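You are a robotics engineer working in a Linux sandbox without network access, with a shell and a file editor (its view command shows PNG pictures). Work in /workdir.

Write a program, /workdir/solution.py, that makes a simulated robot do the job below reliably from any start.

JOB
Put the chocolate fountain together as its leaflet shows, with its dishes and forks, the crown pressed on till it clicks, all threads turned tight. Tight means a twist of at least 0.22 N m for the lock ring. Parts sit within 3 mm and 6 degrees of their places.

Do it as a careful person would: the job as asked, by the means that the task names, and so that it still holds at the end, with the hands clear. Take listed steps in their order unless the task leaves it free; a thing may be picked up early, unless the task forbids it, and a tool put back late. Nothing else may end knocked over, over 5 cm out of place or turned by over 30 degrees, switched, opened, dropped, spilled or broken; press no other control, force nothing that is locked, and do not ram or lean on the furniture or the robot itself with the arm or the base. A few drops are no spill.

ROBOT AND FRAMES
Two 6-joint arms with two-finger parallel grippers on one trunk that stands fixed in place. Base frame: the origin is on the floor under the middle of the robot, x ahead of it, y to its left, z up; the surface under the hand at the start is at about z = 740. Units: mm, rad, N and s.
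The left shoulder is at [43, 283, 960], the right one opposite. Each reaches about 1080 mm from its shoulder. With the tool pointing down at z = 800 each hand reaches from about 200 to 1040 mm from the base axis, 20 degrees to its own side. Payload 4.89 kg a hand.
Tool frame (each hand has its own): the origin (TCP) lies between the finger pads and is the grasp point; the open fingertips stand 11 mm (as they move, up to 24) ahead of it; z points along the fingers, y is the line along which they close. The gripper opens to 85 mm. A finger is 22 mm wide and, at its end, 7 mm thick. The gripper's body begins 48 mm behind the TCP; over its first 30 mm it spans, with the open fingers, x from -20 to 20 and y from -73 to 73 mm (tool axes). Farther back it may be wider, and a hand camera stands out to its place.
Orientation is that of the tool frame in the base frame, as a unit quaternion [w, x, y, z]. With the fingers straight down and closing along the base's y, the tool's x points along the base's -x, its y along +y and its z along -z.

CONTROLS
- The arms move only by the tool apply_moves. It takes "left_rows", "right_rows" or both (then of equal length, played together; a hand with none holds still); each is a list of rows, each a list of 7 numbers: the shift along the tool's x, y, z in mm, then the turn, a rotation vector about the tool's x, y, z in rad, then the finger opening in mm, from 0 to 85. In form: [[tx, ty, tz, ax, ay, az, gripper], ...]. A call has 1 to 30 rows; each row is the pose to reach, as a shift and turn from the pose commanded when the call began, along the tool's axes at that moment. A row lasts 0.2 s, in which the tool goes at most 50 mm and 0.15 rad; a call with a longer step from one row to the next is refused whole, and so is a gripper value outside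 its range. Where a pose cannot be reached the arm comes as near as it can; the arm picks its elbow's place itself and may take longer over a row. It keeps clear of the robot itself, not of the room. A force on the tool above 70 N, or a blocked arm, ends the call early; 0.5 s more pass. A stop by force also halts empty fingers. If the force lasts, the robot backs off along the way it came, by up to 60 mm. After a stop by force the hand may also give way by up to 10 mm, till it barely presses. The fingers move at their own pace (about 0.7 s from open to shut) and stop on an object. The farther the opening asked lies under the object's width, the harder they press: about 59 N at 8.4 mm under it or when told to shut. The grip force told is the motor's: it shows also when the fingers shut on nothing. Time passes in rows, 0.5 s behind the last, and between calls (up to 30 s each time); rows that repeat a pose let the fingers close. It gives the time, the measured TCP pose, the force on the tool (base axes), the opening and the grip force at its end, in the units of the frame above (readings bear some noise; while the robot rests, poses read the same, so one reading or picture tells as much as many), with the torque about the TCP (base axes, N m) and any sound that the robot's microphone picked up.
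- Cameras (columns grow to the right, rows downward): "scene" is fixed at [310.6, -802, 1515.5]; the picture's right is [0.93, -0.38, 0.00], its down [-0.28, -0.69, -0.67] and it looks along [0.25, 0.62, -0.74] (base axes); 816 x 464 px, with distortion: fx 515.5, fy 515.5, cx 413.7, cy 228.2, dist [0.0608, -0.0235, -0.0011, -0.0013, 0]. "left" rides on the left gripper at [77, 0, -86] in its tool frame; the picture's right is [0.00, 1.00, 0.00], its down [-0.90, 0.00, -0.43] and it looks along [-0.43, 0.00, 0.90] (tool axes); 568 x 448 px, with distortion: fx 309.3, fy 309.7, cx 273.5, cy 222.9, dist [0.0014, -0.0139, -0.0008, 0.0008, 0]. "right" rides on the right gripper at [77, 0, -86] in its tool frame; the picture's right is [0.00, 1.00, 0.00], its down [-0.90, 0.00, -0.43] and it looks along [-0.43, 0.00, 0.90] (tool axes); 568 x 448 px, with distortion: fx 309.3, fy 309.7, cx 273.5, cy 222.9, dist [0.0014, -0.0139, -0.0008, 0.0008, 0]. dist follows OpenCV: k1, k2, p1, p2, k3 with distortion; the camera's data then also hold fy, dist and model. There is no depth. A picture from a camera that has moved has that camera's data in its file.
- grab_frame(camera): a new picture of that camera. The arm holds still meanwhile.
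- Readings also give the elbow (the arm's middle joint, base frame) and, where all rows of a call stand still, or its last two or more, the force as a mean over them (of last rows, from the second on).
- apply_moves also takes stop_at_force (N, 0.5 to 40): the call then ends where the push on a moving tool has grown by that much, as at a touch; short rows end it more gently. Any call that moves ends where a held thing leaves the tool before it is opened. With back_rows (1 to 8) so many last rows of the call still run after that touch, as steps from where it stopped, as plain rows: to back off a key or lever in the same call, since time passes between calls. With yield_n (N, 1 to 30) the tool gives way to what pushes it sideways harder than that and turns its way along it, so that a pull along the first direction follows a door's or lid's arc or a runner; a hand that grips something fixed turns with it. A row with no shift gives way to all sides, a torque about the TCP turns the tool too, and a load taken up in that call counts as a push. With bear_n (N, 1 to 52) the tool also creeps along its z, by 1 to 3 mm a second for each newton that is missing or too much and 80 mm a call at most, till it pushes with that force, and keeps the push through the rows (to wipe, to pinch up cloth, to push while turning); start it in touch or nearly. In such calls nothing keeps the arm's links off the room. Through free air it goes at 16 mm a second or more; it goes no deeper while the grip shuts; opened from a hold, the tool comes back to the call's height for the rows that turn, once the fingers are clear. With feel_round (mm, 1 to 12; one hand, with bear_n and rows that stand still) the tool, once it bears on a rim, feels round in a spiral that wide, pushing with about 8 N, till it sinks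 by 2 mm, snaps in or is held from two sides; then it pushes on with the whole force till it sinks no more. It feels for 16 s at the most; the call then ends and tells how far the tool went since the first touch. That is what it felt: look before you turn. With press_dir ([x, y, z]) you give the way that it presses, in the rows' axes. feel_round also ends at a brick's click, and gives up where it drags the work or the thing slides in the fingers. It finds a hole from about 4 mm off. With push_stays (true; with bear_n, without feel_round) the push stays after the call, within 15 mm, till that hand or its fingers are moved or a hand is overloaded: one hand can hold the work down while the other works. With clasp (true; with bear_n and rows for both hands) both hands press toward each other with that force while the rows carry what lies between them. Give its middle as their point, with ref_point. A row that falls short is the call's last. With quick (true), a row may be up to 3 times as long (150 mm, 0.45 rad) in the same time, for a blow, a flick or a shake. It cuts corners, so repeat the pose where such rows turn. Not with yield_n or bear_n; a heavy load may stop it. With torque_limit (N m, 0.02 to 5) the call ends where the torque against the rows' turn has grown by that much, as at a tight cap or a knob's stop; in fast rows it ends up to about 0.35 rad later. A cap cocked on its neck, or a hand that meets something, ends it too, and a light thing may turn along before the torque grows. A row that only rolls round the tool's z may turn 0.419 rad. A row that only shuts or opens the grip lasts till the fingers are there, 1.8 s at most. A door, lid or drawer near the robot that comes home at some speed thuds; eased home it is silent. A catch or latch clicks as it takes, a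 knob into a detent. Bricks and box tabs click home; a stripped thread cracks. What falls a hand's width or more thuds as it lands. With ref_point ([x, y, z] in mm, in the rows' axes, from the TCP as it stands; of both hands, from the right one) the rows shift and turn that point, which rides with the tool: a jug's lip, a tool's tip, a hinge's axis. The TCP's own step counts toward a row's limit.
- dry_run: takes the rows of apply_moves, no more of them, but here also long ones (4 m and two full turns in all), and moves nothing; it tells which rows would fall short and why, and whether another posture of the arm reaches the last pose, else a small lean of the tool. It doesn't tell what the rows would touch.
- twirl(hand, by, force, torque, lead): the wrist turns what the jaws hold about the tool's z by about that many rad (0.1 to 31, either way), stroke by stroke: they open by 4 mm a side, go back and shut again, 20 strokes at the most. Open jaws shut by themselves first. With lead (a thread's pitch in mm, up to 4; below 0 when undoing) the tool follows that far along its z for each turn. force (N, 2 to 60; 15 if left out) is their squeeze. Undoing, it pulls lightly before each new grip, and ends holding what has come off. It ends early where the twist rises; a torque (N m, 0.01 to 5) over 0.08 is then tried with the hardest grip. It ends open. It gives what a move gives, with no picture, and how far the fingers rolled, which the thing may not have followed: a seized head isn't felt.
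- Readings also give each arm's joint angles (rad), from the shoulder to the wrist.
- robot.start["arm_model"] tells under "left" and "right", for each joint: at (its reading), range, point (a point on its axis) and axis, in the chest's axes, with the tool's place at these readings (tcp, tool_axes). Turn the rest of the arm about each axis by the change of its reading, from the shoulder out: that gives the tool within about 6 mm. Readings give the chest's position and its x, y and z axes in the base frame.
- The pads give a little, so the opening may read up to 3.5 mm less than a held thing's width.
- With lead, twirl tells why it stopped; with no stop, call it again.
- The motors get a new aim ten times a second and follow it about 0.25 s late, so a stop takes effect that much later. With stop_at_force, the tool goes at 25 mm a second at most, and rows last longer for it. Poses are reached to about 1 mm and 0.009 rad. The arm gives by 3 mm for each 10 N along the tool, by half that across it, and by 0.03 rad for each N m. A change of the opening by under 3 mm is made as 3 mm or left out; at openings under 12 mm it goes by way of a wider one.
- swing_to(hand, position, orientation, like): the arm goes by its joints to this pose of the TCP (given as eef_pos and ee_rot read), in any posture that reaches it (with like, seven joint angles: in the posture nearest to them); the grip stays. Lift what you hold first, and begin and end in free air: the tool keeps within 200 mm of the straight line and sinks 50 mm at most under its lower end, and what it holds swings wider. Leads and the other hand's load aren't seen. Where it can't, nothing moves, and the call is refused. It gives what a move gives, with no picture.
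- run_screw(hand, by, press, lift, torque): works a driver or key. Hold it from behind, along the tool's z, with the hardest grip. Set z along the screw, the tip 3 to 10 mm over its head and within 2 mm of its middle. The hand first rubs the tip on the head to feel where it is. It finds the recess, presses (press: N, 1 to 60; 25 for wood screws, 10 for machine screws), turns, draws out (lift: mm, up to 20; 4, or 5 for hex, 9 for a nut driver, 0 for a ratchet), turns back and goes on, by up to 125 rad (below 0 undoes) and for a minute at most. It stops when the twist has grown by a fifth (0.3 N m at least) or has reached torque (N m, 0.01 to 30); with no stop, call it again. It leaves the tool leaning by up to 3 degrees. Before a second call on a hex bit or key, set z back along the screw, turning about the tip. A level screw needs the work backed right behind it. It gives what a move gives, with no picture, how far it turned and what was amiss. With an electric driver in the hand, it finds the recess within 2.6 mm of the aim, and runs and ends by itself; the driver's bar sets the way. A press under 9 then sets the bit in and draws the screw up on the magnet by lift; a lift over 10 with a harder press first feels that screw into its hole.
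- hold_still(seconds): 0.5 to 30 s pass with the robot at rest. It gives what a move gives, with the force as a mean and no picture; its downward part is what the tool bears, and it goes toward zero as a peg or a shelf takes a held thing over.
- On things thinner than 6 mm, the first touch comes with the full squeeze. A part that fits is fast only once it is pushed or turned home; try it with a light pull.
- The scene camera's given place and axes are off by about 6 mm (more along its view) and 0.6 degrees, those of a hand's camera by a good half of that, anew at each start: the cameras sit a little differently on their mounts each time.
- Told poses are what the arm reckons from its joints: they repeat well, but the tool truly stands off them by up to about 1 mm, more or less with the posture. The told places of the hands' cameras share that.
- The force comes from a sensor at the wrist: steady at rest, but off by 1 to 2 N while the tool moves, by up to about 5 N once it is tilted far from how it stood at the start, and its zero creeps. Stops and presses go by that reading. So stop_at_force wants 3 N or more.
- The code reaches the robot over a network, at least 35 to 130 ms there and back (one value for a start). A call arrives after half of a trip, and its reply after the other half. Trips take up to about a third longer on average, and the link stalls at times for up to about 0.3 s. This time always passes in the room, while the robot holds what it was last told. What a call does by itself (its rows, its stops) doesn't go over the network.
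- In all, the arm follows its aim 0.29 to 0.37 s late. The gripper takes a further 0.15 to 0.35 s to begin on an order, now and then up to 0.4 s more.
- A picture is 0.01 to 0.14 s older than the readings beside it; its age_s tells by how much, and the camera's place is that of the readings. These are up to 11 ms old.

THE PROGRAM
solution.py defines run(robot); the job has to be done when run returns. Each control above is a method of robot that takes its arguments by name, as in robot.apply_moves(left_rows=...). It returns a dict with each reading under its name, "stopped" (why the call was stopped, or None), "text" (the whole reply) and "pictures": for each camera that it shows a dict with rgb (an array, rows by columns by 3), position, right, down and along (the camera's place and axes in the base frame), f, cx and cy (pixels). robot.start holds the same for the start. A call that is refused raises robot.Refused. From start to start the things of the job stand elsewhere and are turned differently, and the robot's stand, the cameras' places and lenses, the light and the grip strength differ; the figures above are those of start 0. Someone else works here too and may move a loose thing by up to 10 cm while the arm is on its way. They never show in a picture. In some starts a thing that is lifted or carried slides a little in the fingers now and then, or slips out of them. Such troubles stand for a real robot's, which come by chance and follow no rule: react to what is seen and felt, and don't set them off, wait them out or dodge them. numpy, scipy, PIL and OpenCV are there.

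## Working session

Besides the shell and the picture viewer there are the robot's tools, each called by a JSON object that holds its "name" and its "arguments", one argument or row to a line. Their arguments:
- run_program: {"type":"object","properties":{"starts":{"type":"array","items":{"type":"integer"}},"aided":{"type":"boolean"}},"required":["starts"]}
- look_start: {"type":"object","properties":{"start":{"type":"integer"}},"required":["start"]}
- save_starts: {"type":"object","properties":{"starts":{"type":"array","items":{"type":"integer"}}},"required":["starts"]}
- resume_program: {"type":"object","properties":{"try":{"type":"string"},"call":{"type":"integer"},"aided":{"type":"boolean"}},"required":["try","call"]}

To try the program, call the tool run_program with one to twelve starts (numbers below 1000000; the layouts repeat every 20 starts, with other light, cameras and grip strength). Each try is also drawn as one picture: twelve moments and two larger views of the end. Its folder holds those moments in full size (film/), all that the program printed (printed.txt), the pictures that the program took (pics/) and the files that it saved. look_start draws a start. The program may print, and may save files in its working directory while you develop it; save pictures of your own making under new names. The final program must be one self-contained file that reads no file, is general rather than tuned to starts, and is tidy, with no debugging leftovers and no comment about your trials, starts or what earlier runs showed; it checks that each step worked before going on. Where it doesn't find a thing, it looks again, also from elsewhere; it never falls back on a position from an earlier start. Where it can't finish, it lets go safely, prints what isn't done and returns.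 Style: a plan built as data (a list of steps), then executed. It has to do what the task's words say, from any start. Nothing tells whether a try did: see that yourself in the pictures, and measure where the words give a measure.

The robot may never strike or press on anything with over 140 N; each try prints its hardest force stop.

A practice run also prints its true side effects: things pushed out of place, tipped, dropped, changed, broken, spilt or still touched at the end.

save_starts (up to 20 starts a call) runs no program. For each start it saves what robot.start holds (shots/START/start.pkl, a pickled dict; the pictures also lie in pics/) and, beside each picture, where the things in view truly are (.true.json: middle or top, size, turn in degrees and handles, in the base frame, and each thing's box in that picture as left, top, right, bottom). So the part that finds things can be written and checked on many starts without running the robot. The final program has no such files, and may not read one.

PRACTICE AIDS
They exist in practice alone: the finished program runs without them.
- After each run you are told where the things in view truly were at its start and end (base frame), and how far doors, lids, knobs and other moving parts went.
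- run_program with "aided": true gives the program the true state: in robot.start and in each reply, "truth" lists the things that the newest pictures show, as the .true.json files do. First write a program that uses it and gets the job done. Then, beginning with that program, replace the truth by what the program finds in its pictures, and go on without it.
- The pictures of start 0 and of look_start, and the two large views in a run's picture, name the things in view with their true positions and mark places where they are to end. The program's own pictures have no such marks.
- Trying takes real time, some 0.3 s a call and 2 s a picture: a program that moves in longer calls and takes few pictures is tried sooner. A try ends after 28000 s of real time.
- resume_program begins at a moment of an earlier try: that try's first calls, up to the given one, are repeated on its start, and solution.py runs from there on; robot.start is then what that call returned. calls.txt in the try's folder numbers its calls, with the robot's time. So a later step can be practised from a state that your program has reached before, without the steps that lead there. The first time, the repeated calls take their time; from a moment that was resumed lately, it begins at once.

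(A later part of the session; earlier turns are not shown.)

View /workdir/runs/057_start450/film.png

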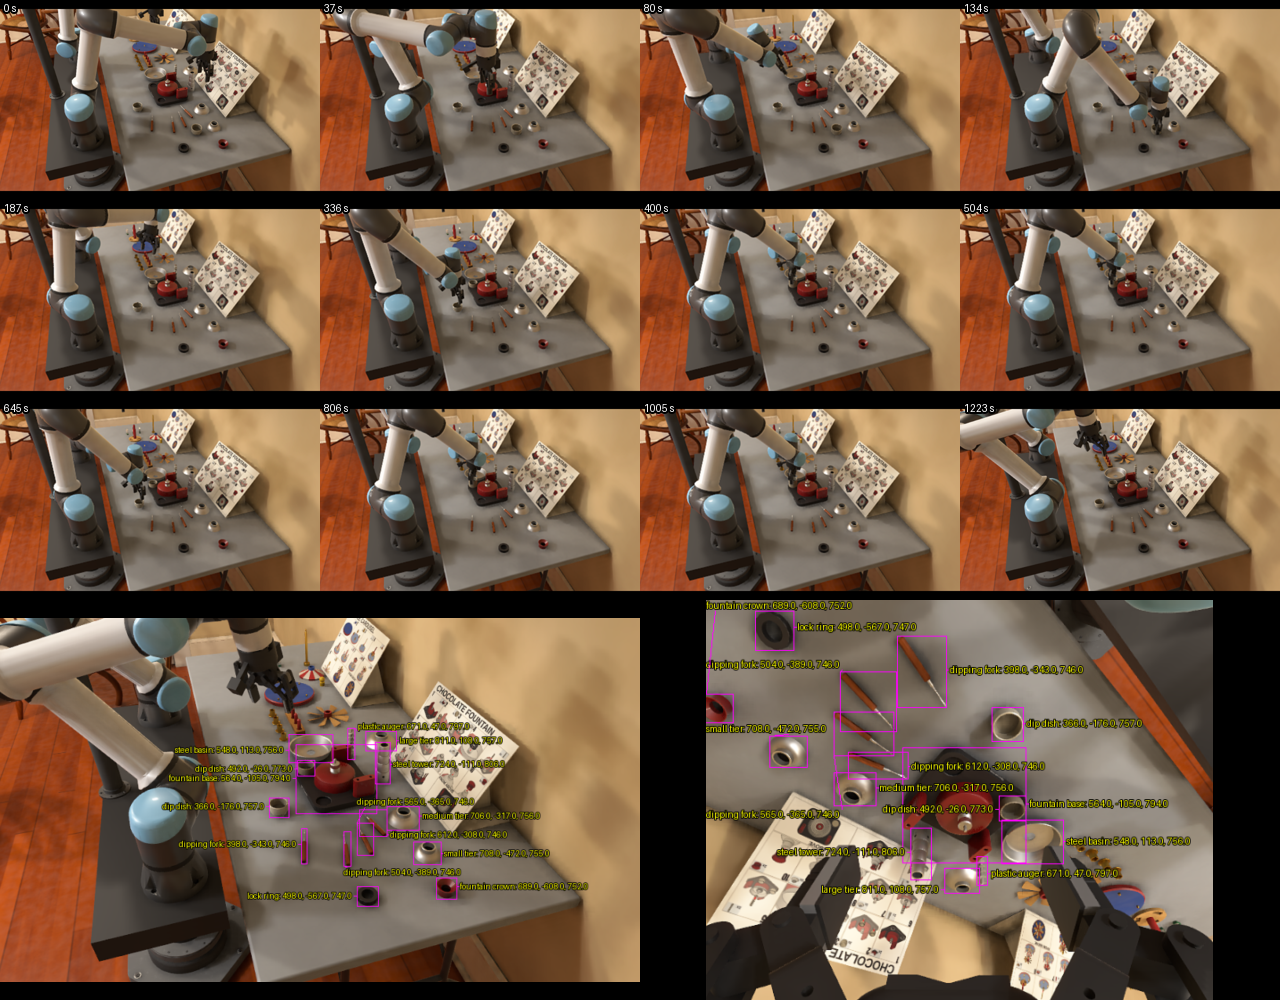

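```bash
cd /workdir && cat src/e_job.py | sed -n 1,420p
```

```text
# ---------------------------------------------------------------- the job

SEEN = 0.2  # the merit from which a thing counts as seen
SURE = 0.28  # the same for a thing that may lie in any way, or is easily mistaken
HARD = 7  # the cost from which a pose is not used
FLAT = [8, 8, 0, 0, 0, 0.06]  # how a thing that stands on the table may be off
NUDGED = [2, 2, 0, 0, 0, 0.015]  # how the fountain may be off since it was last sighted


@dataclass(frozen=True)
class Seat:
    """Where a part belongs."""
    part: Part
    foot: tuple  # in the frame of the fountain's base
    entry: float  # from how far above that it has to come straight down
    proud: float = 0.0  # how much higher it may stay till it is turned or pressed home


class Job:
    """The robot, what it knows of the table, and what it can do there."""

    def __init__(self, robot):
        self.robot = robot
        self.arms = [Arm(robot, 'left'), Arm(robot, 'right')]
        self.base, self.leaflets, self.clutter = None, [], Cloud(np.zeros((0, 3)), 0)
        self.loose, self.fitted, self.begun = [], {}, []
        self.corners = np.array([[250.0, -700], [1200, 600]])  # of the part of the table that is searched
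        self.surveyed = False
        self.trail = np.array([600.0, 0, TABLE])  # where a part was last sought

    # ------------------------------------------------------------ getting about

    @property
    def floor(self):
        """The hands stay high till it is known what stands on the table."""
        return Plane(UP, TABLE if self.surveyed else TABLE + 170)

    @property
    def fountain(self):
        return [self.base, *self.fitted.values()] if self.base else []

    @property
    def things(self):
        return self.fountain + self.leaflets + self.loose

    @property
    def clicked(self):
        return any(arm.clicked for arm in self.arms)

    def obstacles(self, arm):
        other = self.arms[arm is self.arms[0]]
        parked = Cloud(other.balls([other.home], 85)[0][0], 50)
        return [self.floor, Plane([-1, 0, 0], -self.corners[1, 0]), self.clutter, parked, *self.things]

    def place_of(self, seat):
        return self.base.pose.outer(seat.foot)

    def travel(self, arm, goal):
        """Parks the other arm and brings this one to goal."""
        for other in self.arms:
            if other is not arm:
                self.park(other, other.home)
        steer(arm, goal, self.obstacles(arm))

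    def park(self, arm, goal):
        if length(arm.aim.p - goal.p) > 10:
            arm.spread()
            steer(arm, goal, [self.floor, self.clutter, *self.things])

    def look_at(self, point, distance, earlier=()):
        """A picture of a point from a free side, well apart from the earlier views."""
        choices = []
        for arm in self.arms:
            tools, costs = [], []
            for yaw, pitch in itertools.product(circle(12), (-0.2, 0.1, 0.4)):
                sight = attitude(yaw, pitch) @ [-0.43, 0, 0.9]
                eye = point - sight * distance
                hidden = not unhidden(point[None] - sight * 30, eye, lambda p: distance_to(self.things, p))[0]
                tools.append(Pose(eye - attitude(yaw, pitch) @ [77, 0, -86], attitude(yaw, pitch)))
                costs.append(length(tools[-1].p - arm.aim.p) / 600 + 5 * hidden
                             + sum(4 * np.exp(-length(eye - view.camera.p) / 120) for view in earlier))
            costs = costs + strain(arm, tools, 0, 85, [Plane(UP, TABLE + 150), *self.obstacles(arm)])
            choices.append((costs.min(), arm, tools[costs.argmin()]))
        cost, arm, tool = min(choices, key=lambda choice: choice[0])
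        if not np.isfinite(cost):
            raise Setback('there is no free place to look from')
        arm.spread()
        self.travel(arm, tool)
        return arm.look()

    def look_round(self, point, distance, earlier=(), count=2):
        views = []
        for _ in range(count):
            views.append(self.look_at(point, distance, [*earlier, *views]))
        return views

    # ------------------------------------------------------------ finding things

    def sweep(self, arm, again=0):
        """Pictures of the arm's half of the table from high above; from other places each time again."""
        outer, inner = (290, 20) if arm.side == 'left' else (-430, -130)
        views = []
        for x, y, pitch in ((450, outer, 0), (700, outer, 0.15), (700, inner, 0.15), (450, inner, 0)):
            yaw = (0, -0.6, 0.6)[again % 3]
            arm.spread()
            self.travel(arm, Pose([x - 30 * again, y + 130 * yaw, 1080], attitude(yaw, pitch + 0.05 * again)))
            views.append(arm.look())
        return views

    def find_base(self, views, enough=SEEN):
        rests = [Pose(R=turn(UP * yaw)) for yaw in circle(90)]
        found = search(BASE, rests, views, (330, -420), (980, 420), step=6, count=4)
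        note('base', [round(f[0], 2) for f in found])  #dev
        return found[0][1] if found and found[0][0] > enough else None

    def find_leaflets(self, views):
        rests = [Pose(R=turn(UP * yaw)) for yaw in np.arange(-0.35, 0.36, 0.035)]
        self.leaflets = []
        for score, thing in search(LEAFLET, rests, views, (600, -600), (1200, 1000), step=8):
            if score > SEEN and all(length(thing.pose.p - other.pose.p) > 380 for other in self.leaflets):
                self.leaflets.append(thing)
            note('leaflet', round(score, 2), thing.pose.p, thing in self.leaflets)  #dev

    def missing(self, part):
        return part.count - sum(thing.shape is part for thing in self.things)

    @property
    def lacking(self):
        return [part for part in PARTS if self.missing(part)]

    def find_parts(self, parts, views, corners, enough, any_way=True, perched=False):
        """Adds the missing parts that the pictures show with enough merit to the map; gives doubtful ones."""
        found, added, corners = [], [], np.clip(corners, *self.corners)
        for part in filter(self.missing, parts):
            rests = part.rests(part.tilts if any_way else part.tilts[:1])
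            flat = search(part, rests, views, *corners, self.things, count=4 + 3 * self.missing(part))
            found += flat
            if perched and sum(score > SURE for score, _ in flat) < self.missing(part):
                found += search_perched(part, views, *corners, self.things)
        found.sort(key=lambda entry: -entry[0])

        def wanted(thing):
            return (self.missing(thing.shape) and thing.middle[0] < self.corners[1, 0] - 20
                    and not any(overlap(thing, other) for other in added))

        for score, thing in found:
            if score > enough and wanted(thing):
                added.append(thing)
                self.loose.append(thing)
                note('found', thing.shape.name, round(score, 2), thing.middle, round(thing.pose.lean, 2), check=thing)  #dev
        return [thing for score, thing in found if score > SEEN / 2 and wanted(thing)]

    def inspect(self, doubtful, perched=False):
        """Looks closely at things that may be missing parts."""
        for thing in doubtful:
            if self.missing(thing.shape):
                note('inspect', thing.shape.name, thing.middle, round(thing.pose.lean, 2))  #dev
                views = self.look_round(thing.middle, 260, count=3)
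                patch = around(thing.middle, thing.shape.reach + 30)
                self.find_parts([thing.shape], views, patch, SEEN, perched=perched)

    def calibrate(self, arm, views):
        """Fits the arm's camera mount, and the base with it, to pictures of the base from all round."""
        for back, yaw, pitch in ((150, 0, 0.5), (0, 0, 0), (0, 1.9, 0), (0, -1.9, 0)):
            self.travel(arm, Pose(self.base.pose.p + [-back, 0, 210], attitude(yaw, pitch)))
            views.append(arm.look())
        fit([self.base], views, FLAT, reaches=(24, 24, 16, 16, 10, 6, 4, 3, 2, 1.5, 1.5), calibrate=True)
        note('calibrated', match(self.base, views), self.base.pose.p, arm.mount.pose.p)  #dev
        if match(self.base, views[-4:])[0] < 0.4:
            self.base, arm.mount.pose = None, Pose()
            raise Setback('the base is not where it was seen')

    def survey(self, attempt):
        """Finds the base, calibrates both cameras on it, and finds everything else."""
        views = []
        for arm in self.arms:
            own = self.sweep(arm, attempt)
            self.base = self.base or self.find_base(own, SEEN / 2)  # the calibration bears it out
            if not self.base:
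                raise Setback('the base is not in sight')
            self.find_leaflets(views + own)
            self.calibrate(arm, own)
            views += own
        self.find_leaflets(views)
        self.corners[:, 0] = find_front(views), min((t.pose.p[0] for t in self.leaflets), default=970) + 195
        doubtful = self.find_parts(PARTS, views, self.corners, SEEN, any_way=False)
        self.clutter = find_clutter(views, self.things, *self.corners)
        self.inspect(doubtful[:4])
        self.comb(PARTS)
        self.surveyed = True

    def review(self, views, place, reach):
        """Strikes from the map the loose things round a place that the pictures show to be gone; gives them."""
        gone = []
        for thing in [thing for thing in self.loose if length((thing.middle - place)[:2]) < reach]:
            covers, probe = [other for other in self.things if other is not thing], Thing(thing.shape, thing.pose)
            fit([probe], views, [2, 2, 0, 0, 0, 0.03], covers=covers)
            quality, coverage = match(probe, views, covers)
            note('review', thing.shape.name, round(quality, 2), round(coverage, 2), probe.middle - thing.middle) if quality < 0.3 and coverage > 0.5 else None  #dev
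            if coverage > 0.5 and quality < SEEN:
                self.loose.remove(thing)
                gone.append(thing)
        return gone

    def hunt(self, place):
        """Brings the map up to date round a place, and seeks the missing parts there."""
        views, self.trail = [], np.r_[place[:2], TABLE + 20]
        for again in (False, True):
            if not again or self.lacking:
                views += self.look_round(self.trail, 380, views)
                self.review(views, place, 220)
                doubtful = self.find_parts(PARTS, views, around(place, 240), SURE, perched=again)
                self.inspect(doubtful[:3] if again else doubtful[:1], perched=again)

    def comb(self, parts):
        """Seeks these parts patch by patch all over the table, if they are missing."""
        (near, right), (far, left) = self.corners
        places = lattice(np.linspace(near + 110, far - 150, 3), np.linspace(right + 130, left - 130, 5), [TABLE + 20])
        for place in sorted(places.reshape(-1, 3), key=lambda place: length(place - self.trail)):
            if any(map(self.missing, parts)):
                self.inspect(self.find_parts(parts, self.look_round(place, 380), around(place, 180), SURE)[:1])
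        for part in filter(self.missing, parts):
            raise Impasse(f'the {part.name} is nowhere to be seen')

    def sight(self, thing, view):
        """Fits a loose thing to a close picture, and makes sure that it is still where it was."""
        self.loose.remove(thing)
        part, mark = thing.shape, thing.pose.outer(thing.shape.mark[1])
        guesses = [Thing(part, thing.pose @ Pose(R=turn(UP * spin))) for spin in circle(1 if part.round else 8)]
        for guess in guesses:
            settle(guess, [view], self.things, (5, 4, 3, 2, 1.5, 1.5))
        score, best = max(((merit(guess, [view], self.things), guess) for guess in guesses), key=lambda e: e[0])
        rests = part.rests([min(part.tilts, key=lambda tilt: abs(tilt - thing.pose.lean))])
        rivals = search(part, list(rests), [view], *around(mark, 30), self.things, step=2, count=3)
        note('sight', part.name, round(score, 2), best.middle - thing.middle, [(round(s, 2), t.middle - thing.middle) for s, t in rivals[:1]], show=(view, [best]), check=best)  #dev
        if rivals and rivals[0][0] > score + 0.04:
            score, best = rivals[0]
        ends = np.outer([0, part.height], UP)
        if score < 0.6 * SEEN or length(best.pose.outer(ends) - thing.pose.outer(ends)).max() > 7:
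            raise Setback(f'the {part.name} is not where it was', mark)
        thing.pose = best.pose
        self.loose.append(thing)

    def shift_fountain(self, motion):
        for thing in self.fountain:
            thing.pose = motion @ thing.pose

    def sight_fountain(self, view, covers=(), swivel=0.0):
        """Fits the fountain, which may have turned by swivel, to a picture. If it is gone, it is sought."""
        before, covers = self.base.pose, [*covers, *self.fountain]
        turns = [Pose(before.p, turn(UP * yaw)) @ Pose(-before.p) for yaw in np.arange(-swivel, swivel + 0.001, 0.015)]
        self.shift_fountain(likeliest(turns, self.base, view, covers)[0])
        fit(self.fountain, [view], NUDGED, covers=covers)
        quality, coverage = match(self.base, [view], covers)
        note('fountain', round(quality, 2), round(coverage, 2), self.base.pose.p - before.p, round(np.degrees(turn_vector(self.base.pose.R @ before.R.T)[2]), 1))  #dev
        if quality < 0.25 and coverage > 0.1:
            base = self.find_base(self.look_round(before.outer(UP * 230), 260, count=3))
            if not base:
                raise Setback('the base is not in sight')
            self.shift_fountain(base.pose @ self.base.pose.inverse())
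            raise Setback('the fountain is not where it was')

    def sight_load(self, arm, view):
        """Fits the held part to a picture, as it may have slid or swung in the fingers.

        A fork is seen edge on, so that its swing doesn't show; one that has moved far is taken anew.
        """
        part, start = arm.held.shape, view.tool @ arm.held.pose
        pads, doubt = view.tool @ Pose([0, 0, 12]), 0.003
        swings = [0] if part is FORK else np.arange(-0.36, 0.37, 0.03)
        slides = [pads @ Pose([x, 0, z], turn([0, swing, 0])) @ pads.inverse()
                  for x, z, swing in itertools.product(range(-12, 13, 2), range(-8, 17, 2), swings)]
        sway = (0.04, 0.03, 0.04) if part is BASIN else (0.012, 0 if part is FORK else 0.015, 0.012)
        found = []
        for slide in [Pose()] + likeliest(slides, Thing(part, start), view, doubt=doubt)[:4]:
            thing = Thing(part, slide @ start)
            fit([thing], [view], [1.5, 1, 1, *sway], view.tool.R)
            shift = length(thing.pose.outer(part.hull) - start.outer(part.hull)).max()
            found.append((match(thing, [view])[0] - doubt * shift + 0.02 * (not found), shift, thing))
        quality, shift, thing = max(found, key=lambda entry: entry[0])
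        note('load', [round(f[0], 2) for f in found], 'moved', (thing.pose.p - start.p) @ view.tool.R, np.degrees(turn_vector(thing.pose.R @ start.R.T) @ view.tool.R), show=(view, [thing, *self.fountain]), check=thing)  #dev
        if quality < SEEN or part is FORK and shift > 7:
            raise Setback(f'the {part.name} has shifted in the fingers')
        arm.held.pose = view.tool.inverse() @ thing.pose
        return thing

    # ------------------------------------------------------------ handling parts

    @staticmethod
    def gape(load):
        """The opening with which the fingers pass a load."""
        return min(span(load) + (30 if load.shape is BASIN else 14 if load.shape is FORK else 22), 85.0)

    @staticmethod
    def headroom(thing, tool):
        """How far over a grasp the fingertips are well clear of the thing."""
        top = thing.pose.outer(thing.shape.hull)[:, 2].max()
        return top + 30 - tool.outer([(x, y, 24) for x in (-11, 11) for y in (-20, 20)])[:, 2].min()

    def easiest(self, arm, load, tools, rise, costs):
        """Of some tool poses for setting down a load, the cost and the pose of the best."""
        obstacles = [obstacle for obstacle in self.obstacles(arm) if obstacle is not load.source]
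        costs = costs + strain(arm, tools, rise, self.gape(load), obstacles)
        return costs.min(), tools[costs.argmin()]

    def onto_seat(self, arm, tool, load, seat):
        """The best way to set a load on its seat."""
        tools = [carrying(tool, load, self.place_of(seat), spin) for spin in circle(24)]
        return self.easiest(arm, load, tools, seat.entry + 25, 0.05 * np.abs(wrap(circle(24))))

    def onto_table(self, arm, tool, load):
        """The best way to set a load on a free spot of the table, in its usual rest or the next to it."""
        spots = lattice(np.arange(self.corners[0, 0] + 100, 800, 25), range(-500, 400, 25), [TABLE]).reshape(-1, 3)
        others = [self.clutter.tree.data, *(t.pose.outer(t.shape.hull) for t in self.things if t is not load.source)]
        room = cKDTree(np.vstack(others) * [1, 1, 0] + UP * TABLE).query(spots)[0]
        spot = spots[np.argmax(np.minimum(room, 140) - 0.1 * length(spots - [600, 250 * arm.sign, TABLE]))]
        tools, costs = [], []
        for (rank, tilt), spin in itertools.product(enumerate(load.shape.tilts[:2]), circle(12)):
            trial = carrying(tool, load, spot, spin, tilt)
            pose = trial @ load.pose
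            foot = np.r_[pose.outer(load.shape.middle)[:2], pose.outer(load.shape.hull)[:, 2].min()]
            tools.append(trial + (spot - foot))
            costs.append(2 * rank + 0.5 * (1 - arm.sign * pose.axis[1]))
        return self.easiest(arm, load, tools, 60, costs)

    def choose(self, things, setting, limit=HARD):
        """The best of these things to take and set down so, as (arm, thing, index of the way, of the pose)."""
        best = (limit, None)
        for arm, thing in itertools.product(self.arms, things):
            extra = 0.4 * (length(arm.aim.p - arm.home.p) < 10) + max(0, -arm.sign * thing.middle[1]) / 300
            for way, (cost, tools) in enumerate(grips(thing)):
                if cost + extra >= best[0]:
                    continue
                rise, opening = self.headroom(thing, tools[0]), self.gape(clamped(thing, tools[0]))
                costs = strain(arm, tools, rise, opening, self.obstacles(arm), target=thing)
                tool, cost = tools[costs.argmin()], cost + extra + costs.min()
                if cost < best[0]:
                    cost += setting(arm, tool, clamped(thing, tool))[0]
                    best = min(best, (cost, (arm, thing, way, costs.argmin())), key=lambda entry: entry[0])
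        note('choice', round(best[0], 2), *(best[1] and (best[1][0].side, best[1][1].middle, attitude_angles(list(grips(best[1][1]))[best[1][2]][1][best[1][3]].R)) or ()))  #dev
        return best[1]

    def shove(self, things):
        """Pushes one of these parts, which the fingers can't get round, toward the open, if there is a way to."""
        best = (HARD, None)
        for thing, angle, aside in itertools.product(things, circle(12), (0, -4, 4)):
            line = Pose(thing.pose.outer(thing.shape.mark[1]) * [1, 1, 0], turn(UP * (thing.pose.heading + angle)))
            hull = thing.pose.outer(thing.shape.hull)
            ahead, across, _ = line.inner(hull).T
            first = ahead[np.abs(across - aside) < 12].min(initial=0) - 22
            for arm, yaw in itertools.product(self.arms, (0, np.pi)):
                others = [obstacle for obstacle in self.obstacles(arm) if obstacle is not thing]
                tools = [line @ Pose([first + step, aside, TABLE + 3 + fingertip(0)], attitude(yaw))
                         for step in range(0, 81, 20)]
                room = [distance_to(others[1:], hull[::5] + line.R[:, 0] * step).min() for step in (20, 45, 70)]
                cost = crowding(min(room) + 3, 1.5) + 2 * crowding(room[-1], 15) - first / 100
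                if cost < best[0] and tools[-1].p[0] > self.corners[0, 0] + 100:
                    cost += strain(arm, tools, 0, 0, others).max() + strain(arm, tools[:1], 90, 0, [*others, thing])[0]
                    best = min(best, (cost, (arm, tools[0], tools[-1])), key=lambda entry: entry[0])
        if best[1]:
            arm, start, end = best[1]
            note('shove', round(best[0], 2), arm.side, start.p, end.p)  #dev
            arm.opening = 0.0
            self.travel(arm, start + UP * 90)
            arm.retreat = start + UP * 90
            if not arm.creep(start, 6):
                arm.retreat = None
                arm.creep(end, 8)
            arm.back_out(arm.aim + UP * 90)
            raise Setback(f'the {things[0].shape.name} had to be pushed into the open', end.p)

    def take(self, seat):
        """Picks up a part for the seat, or at least so that it can be set down better; gives the arm."""
        part = seat.part
        if not any(thing.shape is part for thing in self.loose):
            self.comb([part])
        things = [thing for thing in self.loose if thing.shape is part]
        choice = (self.choose(things, lambda *hold: self.onto_seat(*hold, seat)) or self.choose(things, self.onto_table)
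                  or self.shove(things) or self.choose(things, self.onto_table, 2 * HARD))
        if not choice:
            raise Impasse(f'there is no way to take the {part.name}')
        arm, thing, way, index = choice

        def grasp():
            return list(grips(thing))[way][1][index]

        rise = UP * self.headroom(thing, grasp())
        arm.opening = self.gape(clamped(thing, grasp()))
        self.travel(arm, grasp() + rise)
        view = arm.look()
        self.sight(thing, view)
        for other in self.review([view], thing.middle, 160):
            raise Setback(f'the {other.shape.name} is not where it was', thing.middle)
        arm.glide(grasp() + rise - UP * 12)
        arm.retreat = grasp() + rise
        arm.creep(grasp(), 6)
        if arm.tool.p[2] - grasp().p[2] > 3:
            raise Setback(f'the hand did not get down to the {part.name}', thing.middle)
        self.sight(thing, arm.look())
        width = span(clamped(thing, arm.tool))
        arm.set_fingers(width - 9)
        note('grip', arm.width, round(width, 1), arm.tool.p - grasp().p)  #dev
        for each in self.arms:
            each.clicked = False
        if not -min(3.5, width / 2) < arm.width - width < 4:
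            raise Setback(f'the fingers did not get hold of the {part.name}', thing.middle)
        self.loose.remove(thing)
        arm.held = clamped(thing, arm.tool)
        arm.back_out(arm.aim + rise)
        return arm

    def lower(self, arm, seat):
        """Aims the held part at its seat and lets it down; tells whether it got there."""
        def tool(height):
            return carrying(arm.aim, arm.held, self.place_of(seat) + UP * height)

        def seated():
            off = (arm.tool @ arm.held.pose).p - self.place_of(seat)
            note('down', off)  #dev
            return length(off[:2]) < 5 and -3.5 < off[2] < seat.proud + 3
```

```bash
cd /workdir && sed -n 420,760p src/e_job.py
```

```text
            return length(off[:2]) < 5 and -3.5 < off[2] < seat.proud + 3

        for _ in range(3):
            view = arm.look()
            self.sight_fountain(view, [self.sight_load(arm, view)])
            goal = tool(seat.entry + 10)
            off = length((goal.p - arm.aim.p)[:2]) + 60 * length(turn_vector(goal.R @ arm.aim.R.T))
            arm.glide(goal if off < 3 else tool(seat.entry + 20), step=10)
            if off < 3:
                break
        arm.retreat = tool(seat.entry + 25)
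        if arm.creep(tool(-6)) and not seated() and seat.part is not FORK:
            arm.bear_down(10, feel_round=4)
            arm.creep(arm.aim + UP * (tool(-6).p[2] - arm.aim.p[2]))
        for angle in circle(4):
            if seat.part is FORK and not seated() and arm.tool.p[2] < tool(20).p[2]:
                aside = turn(UP * angle) @ [1.5, 0, 0]
                arm.glide(tool(arm.tool.p[2] - tool(0).p[2] + 4) + aside)
                arm.creep(tool(-6) + aside, 6)
        return seated()

    def let_go(self, arm):
        """Opens the fingers and gives the thing that they held, where it is now."""
        load, arm.held = arm.held, None
        thing = Thing(load.shape, arm.tool @ load.pose)
        arm.set_fingers(max(self.gape(load), arm.width + 12))
        return thing

    def check(self, seat, views, proud=0.0):
        """Whether the pictures show the part on its seat, or no more than proud above it.

        The part is sought where the fingers left it and where it belongs, as it may have settled.
        """
        thing, place = self.fitted[seat], self.place_of(seat)
        covers = [other for other in self.fountain if other is not thing]
        height = np.clip(thing.pose.p[2] - place[2], 0, proud)
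        found = []
        for pose in (thing.pose, Pose(place + UP * height, righting(thing.pose.axis) @ thing.pose.R)):
            guess = Thing(seat.part, pose)
            fit([guess], views, [1.5, 1.5, 1.5, 0.015, 0.015, 0 if seat.part.round else 0.3], covers=covers)
            found.append((match(guess, views, covers)[0], guess.pose))
        quality, pose = max(found, key=lambda entry: entry[0])
        seen, off = quality > (SURE if seat.part is FORK else SEEN), pose.p - place
        if seen:
            thing.pose = pose
        note('check', seat.part.name, [round(f[0], 2) for f in found], off, round(np.degrees(pose.lean), 1), show=(views[-1], [thing, *covers]), check=thing)  #dev
        return seen and length(off[:2]) < 4 and -4 < off[2] < proud + 3.5 and pose.lean < 0.1

    def confirm(self, seat, views, proud=0.0):
        """Makes sure that a part is on its seat, with further pictures if these leave a doubt."""
        if not self.check(seat, views, proud):
            views = self.look_round(self.fitted[seat].middle, 260)
            fit(self.fountain, views, NUDGED)
            if not self.check(seat, views, proud):
                del self.fitted[seat]
                raise Setback(f'the {seat.part.name} is not on its seat', self.place_of(seat))

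    def assemble(self, attempt, seat):
        """Sets a part on its seat, and before it any that has been knocked off its own."""
        if seat not in self.begun:
            self.begun.append(seat)
        for due in self.begun:
            if due not in self.fitted:
                self.fetch(due)

    def fetch(self, seat):
        """Takes a part from the table and sets it on its seat."""
        arm = self.take(seat)
        cost, tool = self.onto_seat(arm, arm.aim, arm.held, seat)
        if cost > HARD:
            raise Setback(f'the {seat.part.name} has to be set down and taken anew')
        self.travel(arm, tool + UP * (seat.entry + 25))
        for _ in range(2):
            if self.lower(arm, seat):
                break
            arm.glide(arm.retreat, step=8)
        else:
            raise Setback(f'the {seat.part.name} does not go onto its seat')
        thing = self.fitted[seat] = self.let_go(arm)
        arm.back_out(arm.aim + UP * max(seat.entry + 25, self.headroom(thing, arm.aim)))
        self.confirm(seat, [arm.look()], seat.proud)

    def over(self, point, opening, rise):
        """Brings an arm, fingers down, to rise over the pose that has its fingertips at the point."""
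        tools = [Pose(point + UP * fingertip(opening), attitude(yaw)) for yaw in (-0.6, 0, 0.6)]
        costs = [strain(arm, [tool + UP * 20 for tool in tools], rise, opening, self.obstacles(arm))
                 + length(arm.aim.p - point) / 500 for arm in self.arms]
        which, index = np.unravel_index(np.argmin(costs), np.shape(costs))
        arm = self.arms[which]
        arm.opening = opening
        self.travel(arm, tools[index] + UP * rise)
        self.sight_fountain(arm.look())
        return arm

    def tighten(self, attempt, seat, torque):
        """Turns the lock ring down its thread till the twist reaches torque."""
        ring = self.fitted[seat]
        height = UP * (ring.pose.p[2] - self.place_of(seat)[2])
        arm = self.over(self.place_of(seat) + height + UP * 5, 66.0, 60)
        goal = Pose(self.place_of(seat) + height + UP * (4 + fingertip(RING.width)), arm.aim.R)
        arm.retreat = goal + UP * 60
        arm.glide(goal + UP * 30)
        arm.creep(goal)
        for _ in range(5):
            reply = self.robot.twirl(hand=arm.side, by=25, force=15, torque=torque, lead=2)
            arm.follow(reply, None)
            said(arm, reply, {'twirl': 1})  #dev
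            if 'rose to the torque' in reply['text']:
                break
        tight = 'rose to the torque' in reply['text']
        ring.pose = Pose(self.place_of(seat))
        arm.back_out(arm.aim + UP * 60)
        view = arm.look()
        self.sight_fountain(view, swivel=0.75)
        if not (tight and self.check(seat, [view])):
            raise Setback('the lock ring is not tight')

    def press(self, attempt, seat):
        """Presses the crown down by its rim till it clicks."""
        arm = self.over(self.place_of(seat) + UP * CROWN.height, 34.0, 40)
        goal = Pose(self.place_of(seat) + UP * (CROWN.height + fingertip(34)), arm.aim.R)
        arm.retreat = goal + UP * 40
        arm.glide(goal + UP * 15)
        arm.creep(goal - UP * 3, 5)
        for force in (25, 40, 52):
            if not self.clicked:
                arm.bear_down(force)
        arm.set_fingers(CROWN.width + 12)
        arm.back_out(arm.retreat)
        if not self.clicked:
            raise Setback('the crown has not clicked')

    def look_over(self, attempt):
        """Looks at the fountain from both sides, and sets right what has left its seat."""
        self.assemble(attempt, self.begun[-1])
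        views = []
        for side in (-1, 1):
            views.append(self.look_at(self.base.pose.outer([110 * side, 0, 100]), 300, views))
        for seat in self.begun:
            if match(self.fitted[seat], views, self.fountain)[1] > 0.4:
                self.confirm(seat, views)

    def put_down(self, arm):
        """Sets the held part down on a free spot or, failing that, where it came from; gives the place."""
        load = arm.held
        cost, spot = self.onto_table(arm, arm.aim, load)
        origin = load.source.pose @ load.pose.inverse()
        for goal in (spot, origin) if np.isfinite(cost) else (origin,):
            above = goal + UP * (self.headroom(Thing(load.shape, goal @ load.pose), goal) + 15)
            note('put down', round(cost, 2), goal.p, attitude_angles(goal.R), round((goal @ arm.held.pose).lean, 2))  #dev
            try:
                self.travel(arm, above)
                break
            except Setback:
                if goal is origin or arm.lost_load():
                    raise
        arm.retreat = above
        arm.creep(goal - UP * 8, 5)
        thing = self.let_go(arm)
        arm.back_out(above)
        return thing.middle

    def free_hands(self):
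        """Gets the hands empty and out into the open; gives the place where a part was set down."""
        place = None
        for arm in self.arms:
            if arm.lost_load():
                arm.held = None
            if arm.retreat:
                if not arm.held:
                    arm.set_fingers(max(arm.opening, arm.width + 12))
                arm.back_out(arm.retreat)
            if arm.held:
                place = self.put_down(arm)
        return place

    def recover(self, setback):
        """Frees the hands, and finds out how things stand now."""
        place = self.free_hands()
        place = setback.place if place is None else place
        if self.surveyed and place is not None:
            for seat, thing in list(self.fitted.items())[-1:]:
                if length((place - thing.middle)[:2]) < 150 and seat.part in (AUGER, TOWER):
                    self.confirm(seat, [self.look_at(thing.middle, 260)])
            self.hunt(place)

    def withdraw(self, attempt):
        """Draws both hands back, to where they overlook the table."""
        self.free_hands()
        for arm in self.arms:
            self.park(arm, Pose([340, 330 * arm.sign, 1180], attitude(-0.7 * arm.sign, 0.25)))


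# ---------------------------------------------------------------- the plan

RING_SEAT = Seat(RING, (0, 0, 65), entry=43, proud=9)
CROWN_SEAT = Seat(CROWN, (0, 0, 200.5), entry=12, proud=2.5)

PLAN = [
    ('find the base and the parts', Job.survey),
    *((f'dish {n} into its well', Job.assemble, Seat(DISH, (*well, 16), entry=75))
      for n, well in enumerate(WELLS, 1)),
    ('basin over the boss', Job.assemble, Seat(BASIN, (0, 0, 62), entry=46)),
    ('lock ring onto the boss', Job.assemble, RING_SEAT),
    ('lock ring turned tight', Job.tighten, RING_SEAT, 0.32),
    ('auger onto the drive pin', Job.assemble, Seat(AUGER, (0, 0, 94), entry=14)),
    ('tower over the auger', Job.assemble, Seat(TOWER, (0, 0, 79), entry=129)),
    ('large tier onto the tower', Job.assemble, Seat(LARGE_TIER, (0, 0, 101), entry=110)),
    ('medium tier onto the tower', Job.assemble, Seat(MEDIUM_TIER, (0, 0, 133), entry=78)),
    ('small tier onto the tower', Job.assemble, Seat(SMALL_TIER, (0, 0, 163), entry=48)),
    ('crown onto the tower', Job.assemble, CROWN_SEAT),
    ('crown pressed till it clicks', Job.press, CROWN_SEAT),
    *((f'fork {n} into its holder', Job.assemble, Seat(FORK, (*hole, 28), entry=56))
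      for n, hole in enumerate(HOLES, 1)),
    ('all looked over', Job.look_over),
    ('hands clear', Job.withdraw),
]


def carry_out(job, action, arguments=(), attempts=10):
    """Does one step, trying again after setbacks; gives the reason if it can't be done."""
    trouble = None
    for attempt in range(attempts):
        try:
            if trouble and action is not Job.withdraw:
                job.recover(trouble)
            action(job, attempt, *arguments)
            return None
        except Impasse as reason:
            return reason
        except Setback as setback:
            trouble = setback
        except job.robot.Refused as refusal:
            trouble = Setback(f'a call was refused: {refusal}')
        print(f'  {trouble}')
    return trouble


def run(robot):
    job = Job(robot)
    watch(job)  #dev
    for index, (name, action, *arguments) in enumerate(PLAN):
        reason = carry_out(job, action, arguments)
        if reason:
            carry_out(job, Job.withdraw)
            print(f'Stopped: {reason}. Not done: ' + '; '.join(step[0] for step in PLAN[index:-1]))
            return
        print(f'done: {name}')
```

```bash
cd /workdir && python3 - <<'E'
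from PIL import Image, ImageDraw
import json
names=['055_right','064_right','067_right','069_right','072_right','074_right','103_right','105_right','113_right']
W=Image.new('RGB',(568*3,448*3))
for i,n in enumerate(names):
    im=Image.open(f'runs/057_start450/pics/{n}.png').convert('RGB'); ImageDraw.Draw(im).text((5,5),n,fill='yellow')
    W.paste(im,((i%3)*568,(i//3)*448))
W.save('tmp/m450.png')
E
cat rep.py; cat dev.py; cat build.py; ls
```

```text
# replay helpers: views and states of an earlier run
from dev import *
import dev, pickle
KIND={p.name:p for p in PARTS}; KIND.update(base=BASE,leaflet=LEAFLET)
class Run:
    def __init__(s,d):
        s.d=glob.glob('/workdir/runs/*'+d)[-1] if not d.startswith('/') else d; s.log=pickle.load(open(s.d+'/log.pkl','rb'))
        s.files=[f for f in sorted(glob.glob(s.d+'/pics/*.png'),key=lambda f:int(os.path.basename(f).split('_')[0])) if '/000_' not in f]
    def view(s,n,late=True):
        e=s.log[n-1]; c=picture(s.files[n-1]); m=Mount(Pose(*e['told']) if 'told' in e else Pose(*e['tool']).inverse()@told_pose(c))
        m.pose=Pose(*([x for x in s.log if x['side']==e['side']][-1] if late else e)['mount']); v=View(c,e['tool'][0],e['width'],m); v.n=n; dev._D['truth']=e['truth']; return v
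    def things(s,n): return [Thing(KIND[k],Pose(p,R)) for k,p,R in s.log[n-1]['things']]
    def held(s,n):
        h=s.log[n-1]['held']; return h and Thing(KIND[h[0]],Pose(h[1],h[2]))
# offline helpers
import json,glob,sys,time,os
import numpy as np, cv2
from PIL import Image
np.set_printoptions(precision=2,suppress=True,linewidth=200)
exec(''.join(open(f).read() for f in sorted(glob.glob('/workdir/src/*.py')))+open('/workdir/devtail.py').read())
_D['save']=False; _D['keep']=True
_c,_s=np.cos(0.444),np.sin(0.444)
NOM=Pose([76.8,0,-85.5],np.array([[0,1,0],[-_c,0,-_s],[-_s,0,_c]]).T)
def picture(path):
    c=json.load(open(path.replace('.png','.json'))); c['rgb']=np.array(Image.open(path).convert('RGB')); return c
def view(path,mount,opening=85):
    c=picture(path)
    v=View(c,(told_pose(c)@mount.told.inverse()).p,opening,mount); v.path=path; return v
def survey(s):
    d=glob.glob('/workdir/runs/0[01][09]_start%d'%(100+s))[0]
    F=[f for f in sorted(glob.glob(d+'/pics/*.png')) if '000_' not in f]
    M={'left':Mount(NOM),'right':Mount(NOM)}
    V=[view(f,M['left' if 'left' in f else 'right']) for f in F]
    T={}
    for tag,w,tr in json.load(open(d+'/seen.json')):
        for t in tr or []: T[(t['name'],tuple(t['centre']))]=t
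    return V,list(T.values()),M
def overlay(v,things,sc=1.0,covers=(),mask=False,crop=None):
    im=v.rgb.astype(np.uint8).copy()
    if mask: im[v.free_depth<500]=im[v.free_depth<500]//2+np.array([0,0,70],np.uint8)
    im=cv2.resize(im,None,fx=sc,fy=sc,interpolation=cv2.INTER_CUBIC); c=None
    for t in things:
        P,_,_=v.edges_of(t,[x for x in covers if x is not t])
        for p in v.project(P): cv2.circle(im,tuple(np.round(((p+.5)*sc-.5)*4).astype(int)),2,(0,255,0),-1,cv2.LINE_AA,2)
    if crop:
        m=(v.project(things[0].middle[None])[0]+.5)*sc; im=cv2.getRectSubPix(im,(crop,crop),(float(m[0]),float(m[1])))
    return im[::-1,::-1]
def sheet(ims,cols,out='/workdir/tmp/m.png'):
    ims=[np.dstack([i]*3) if i.ndim==2 else i for i in ims]
    while len(ims)%cols: ims.append(ims[0]*0)
    Image.fromarray(np.vstack([np.hstack(ims[i:i+cols]) for i in range(0,len(ims),cols)]).astype(np.uint8)).save(out)
import glob,sys
s=''.join(open(f).read() for f in sorted(glob.glob('/workdir/src/*.py')))
if 'final' in sys.argv: s=''.join(l for l in s.splitlines(True) if not l.rstrip().endswith('#dev'))
else: s+=open('/workdir/devtail.py').read()
if 'drop' in sys.argv: s+=open('/workdir/droptail.py').read()
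open('/workdir/solution.py','w').write(s); compile(s,'solution.py','exec'); print(len(s.splitlines()),'lines')
build.py
dev.py
devtail.py
dimfit.py
dims.py
droptail.py
ed.py
forktail.py
geo.py
lib0.py
lib1.py
mont.py
pics
probetail.py
py
rep.py
resumetail.py
runs
shots
solution.py
src
start0
tiptail.py
tmp
```

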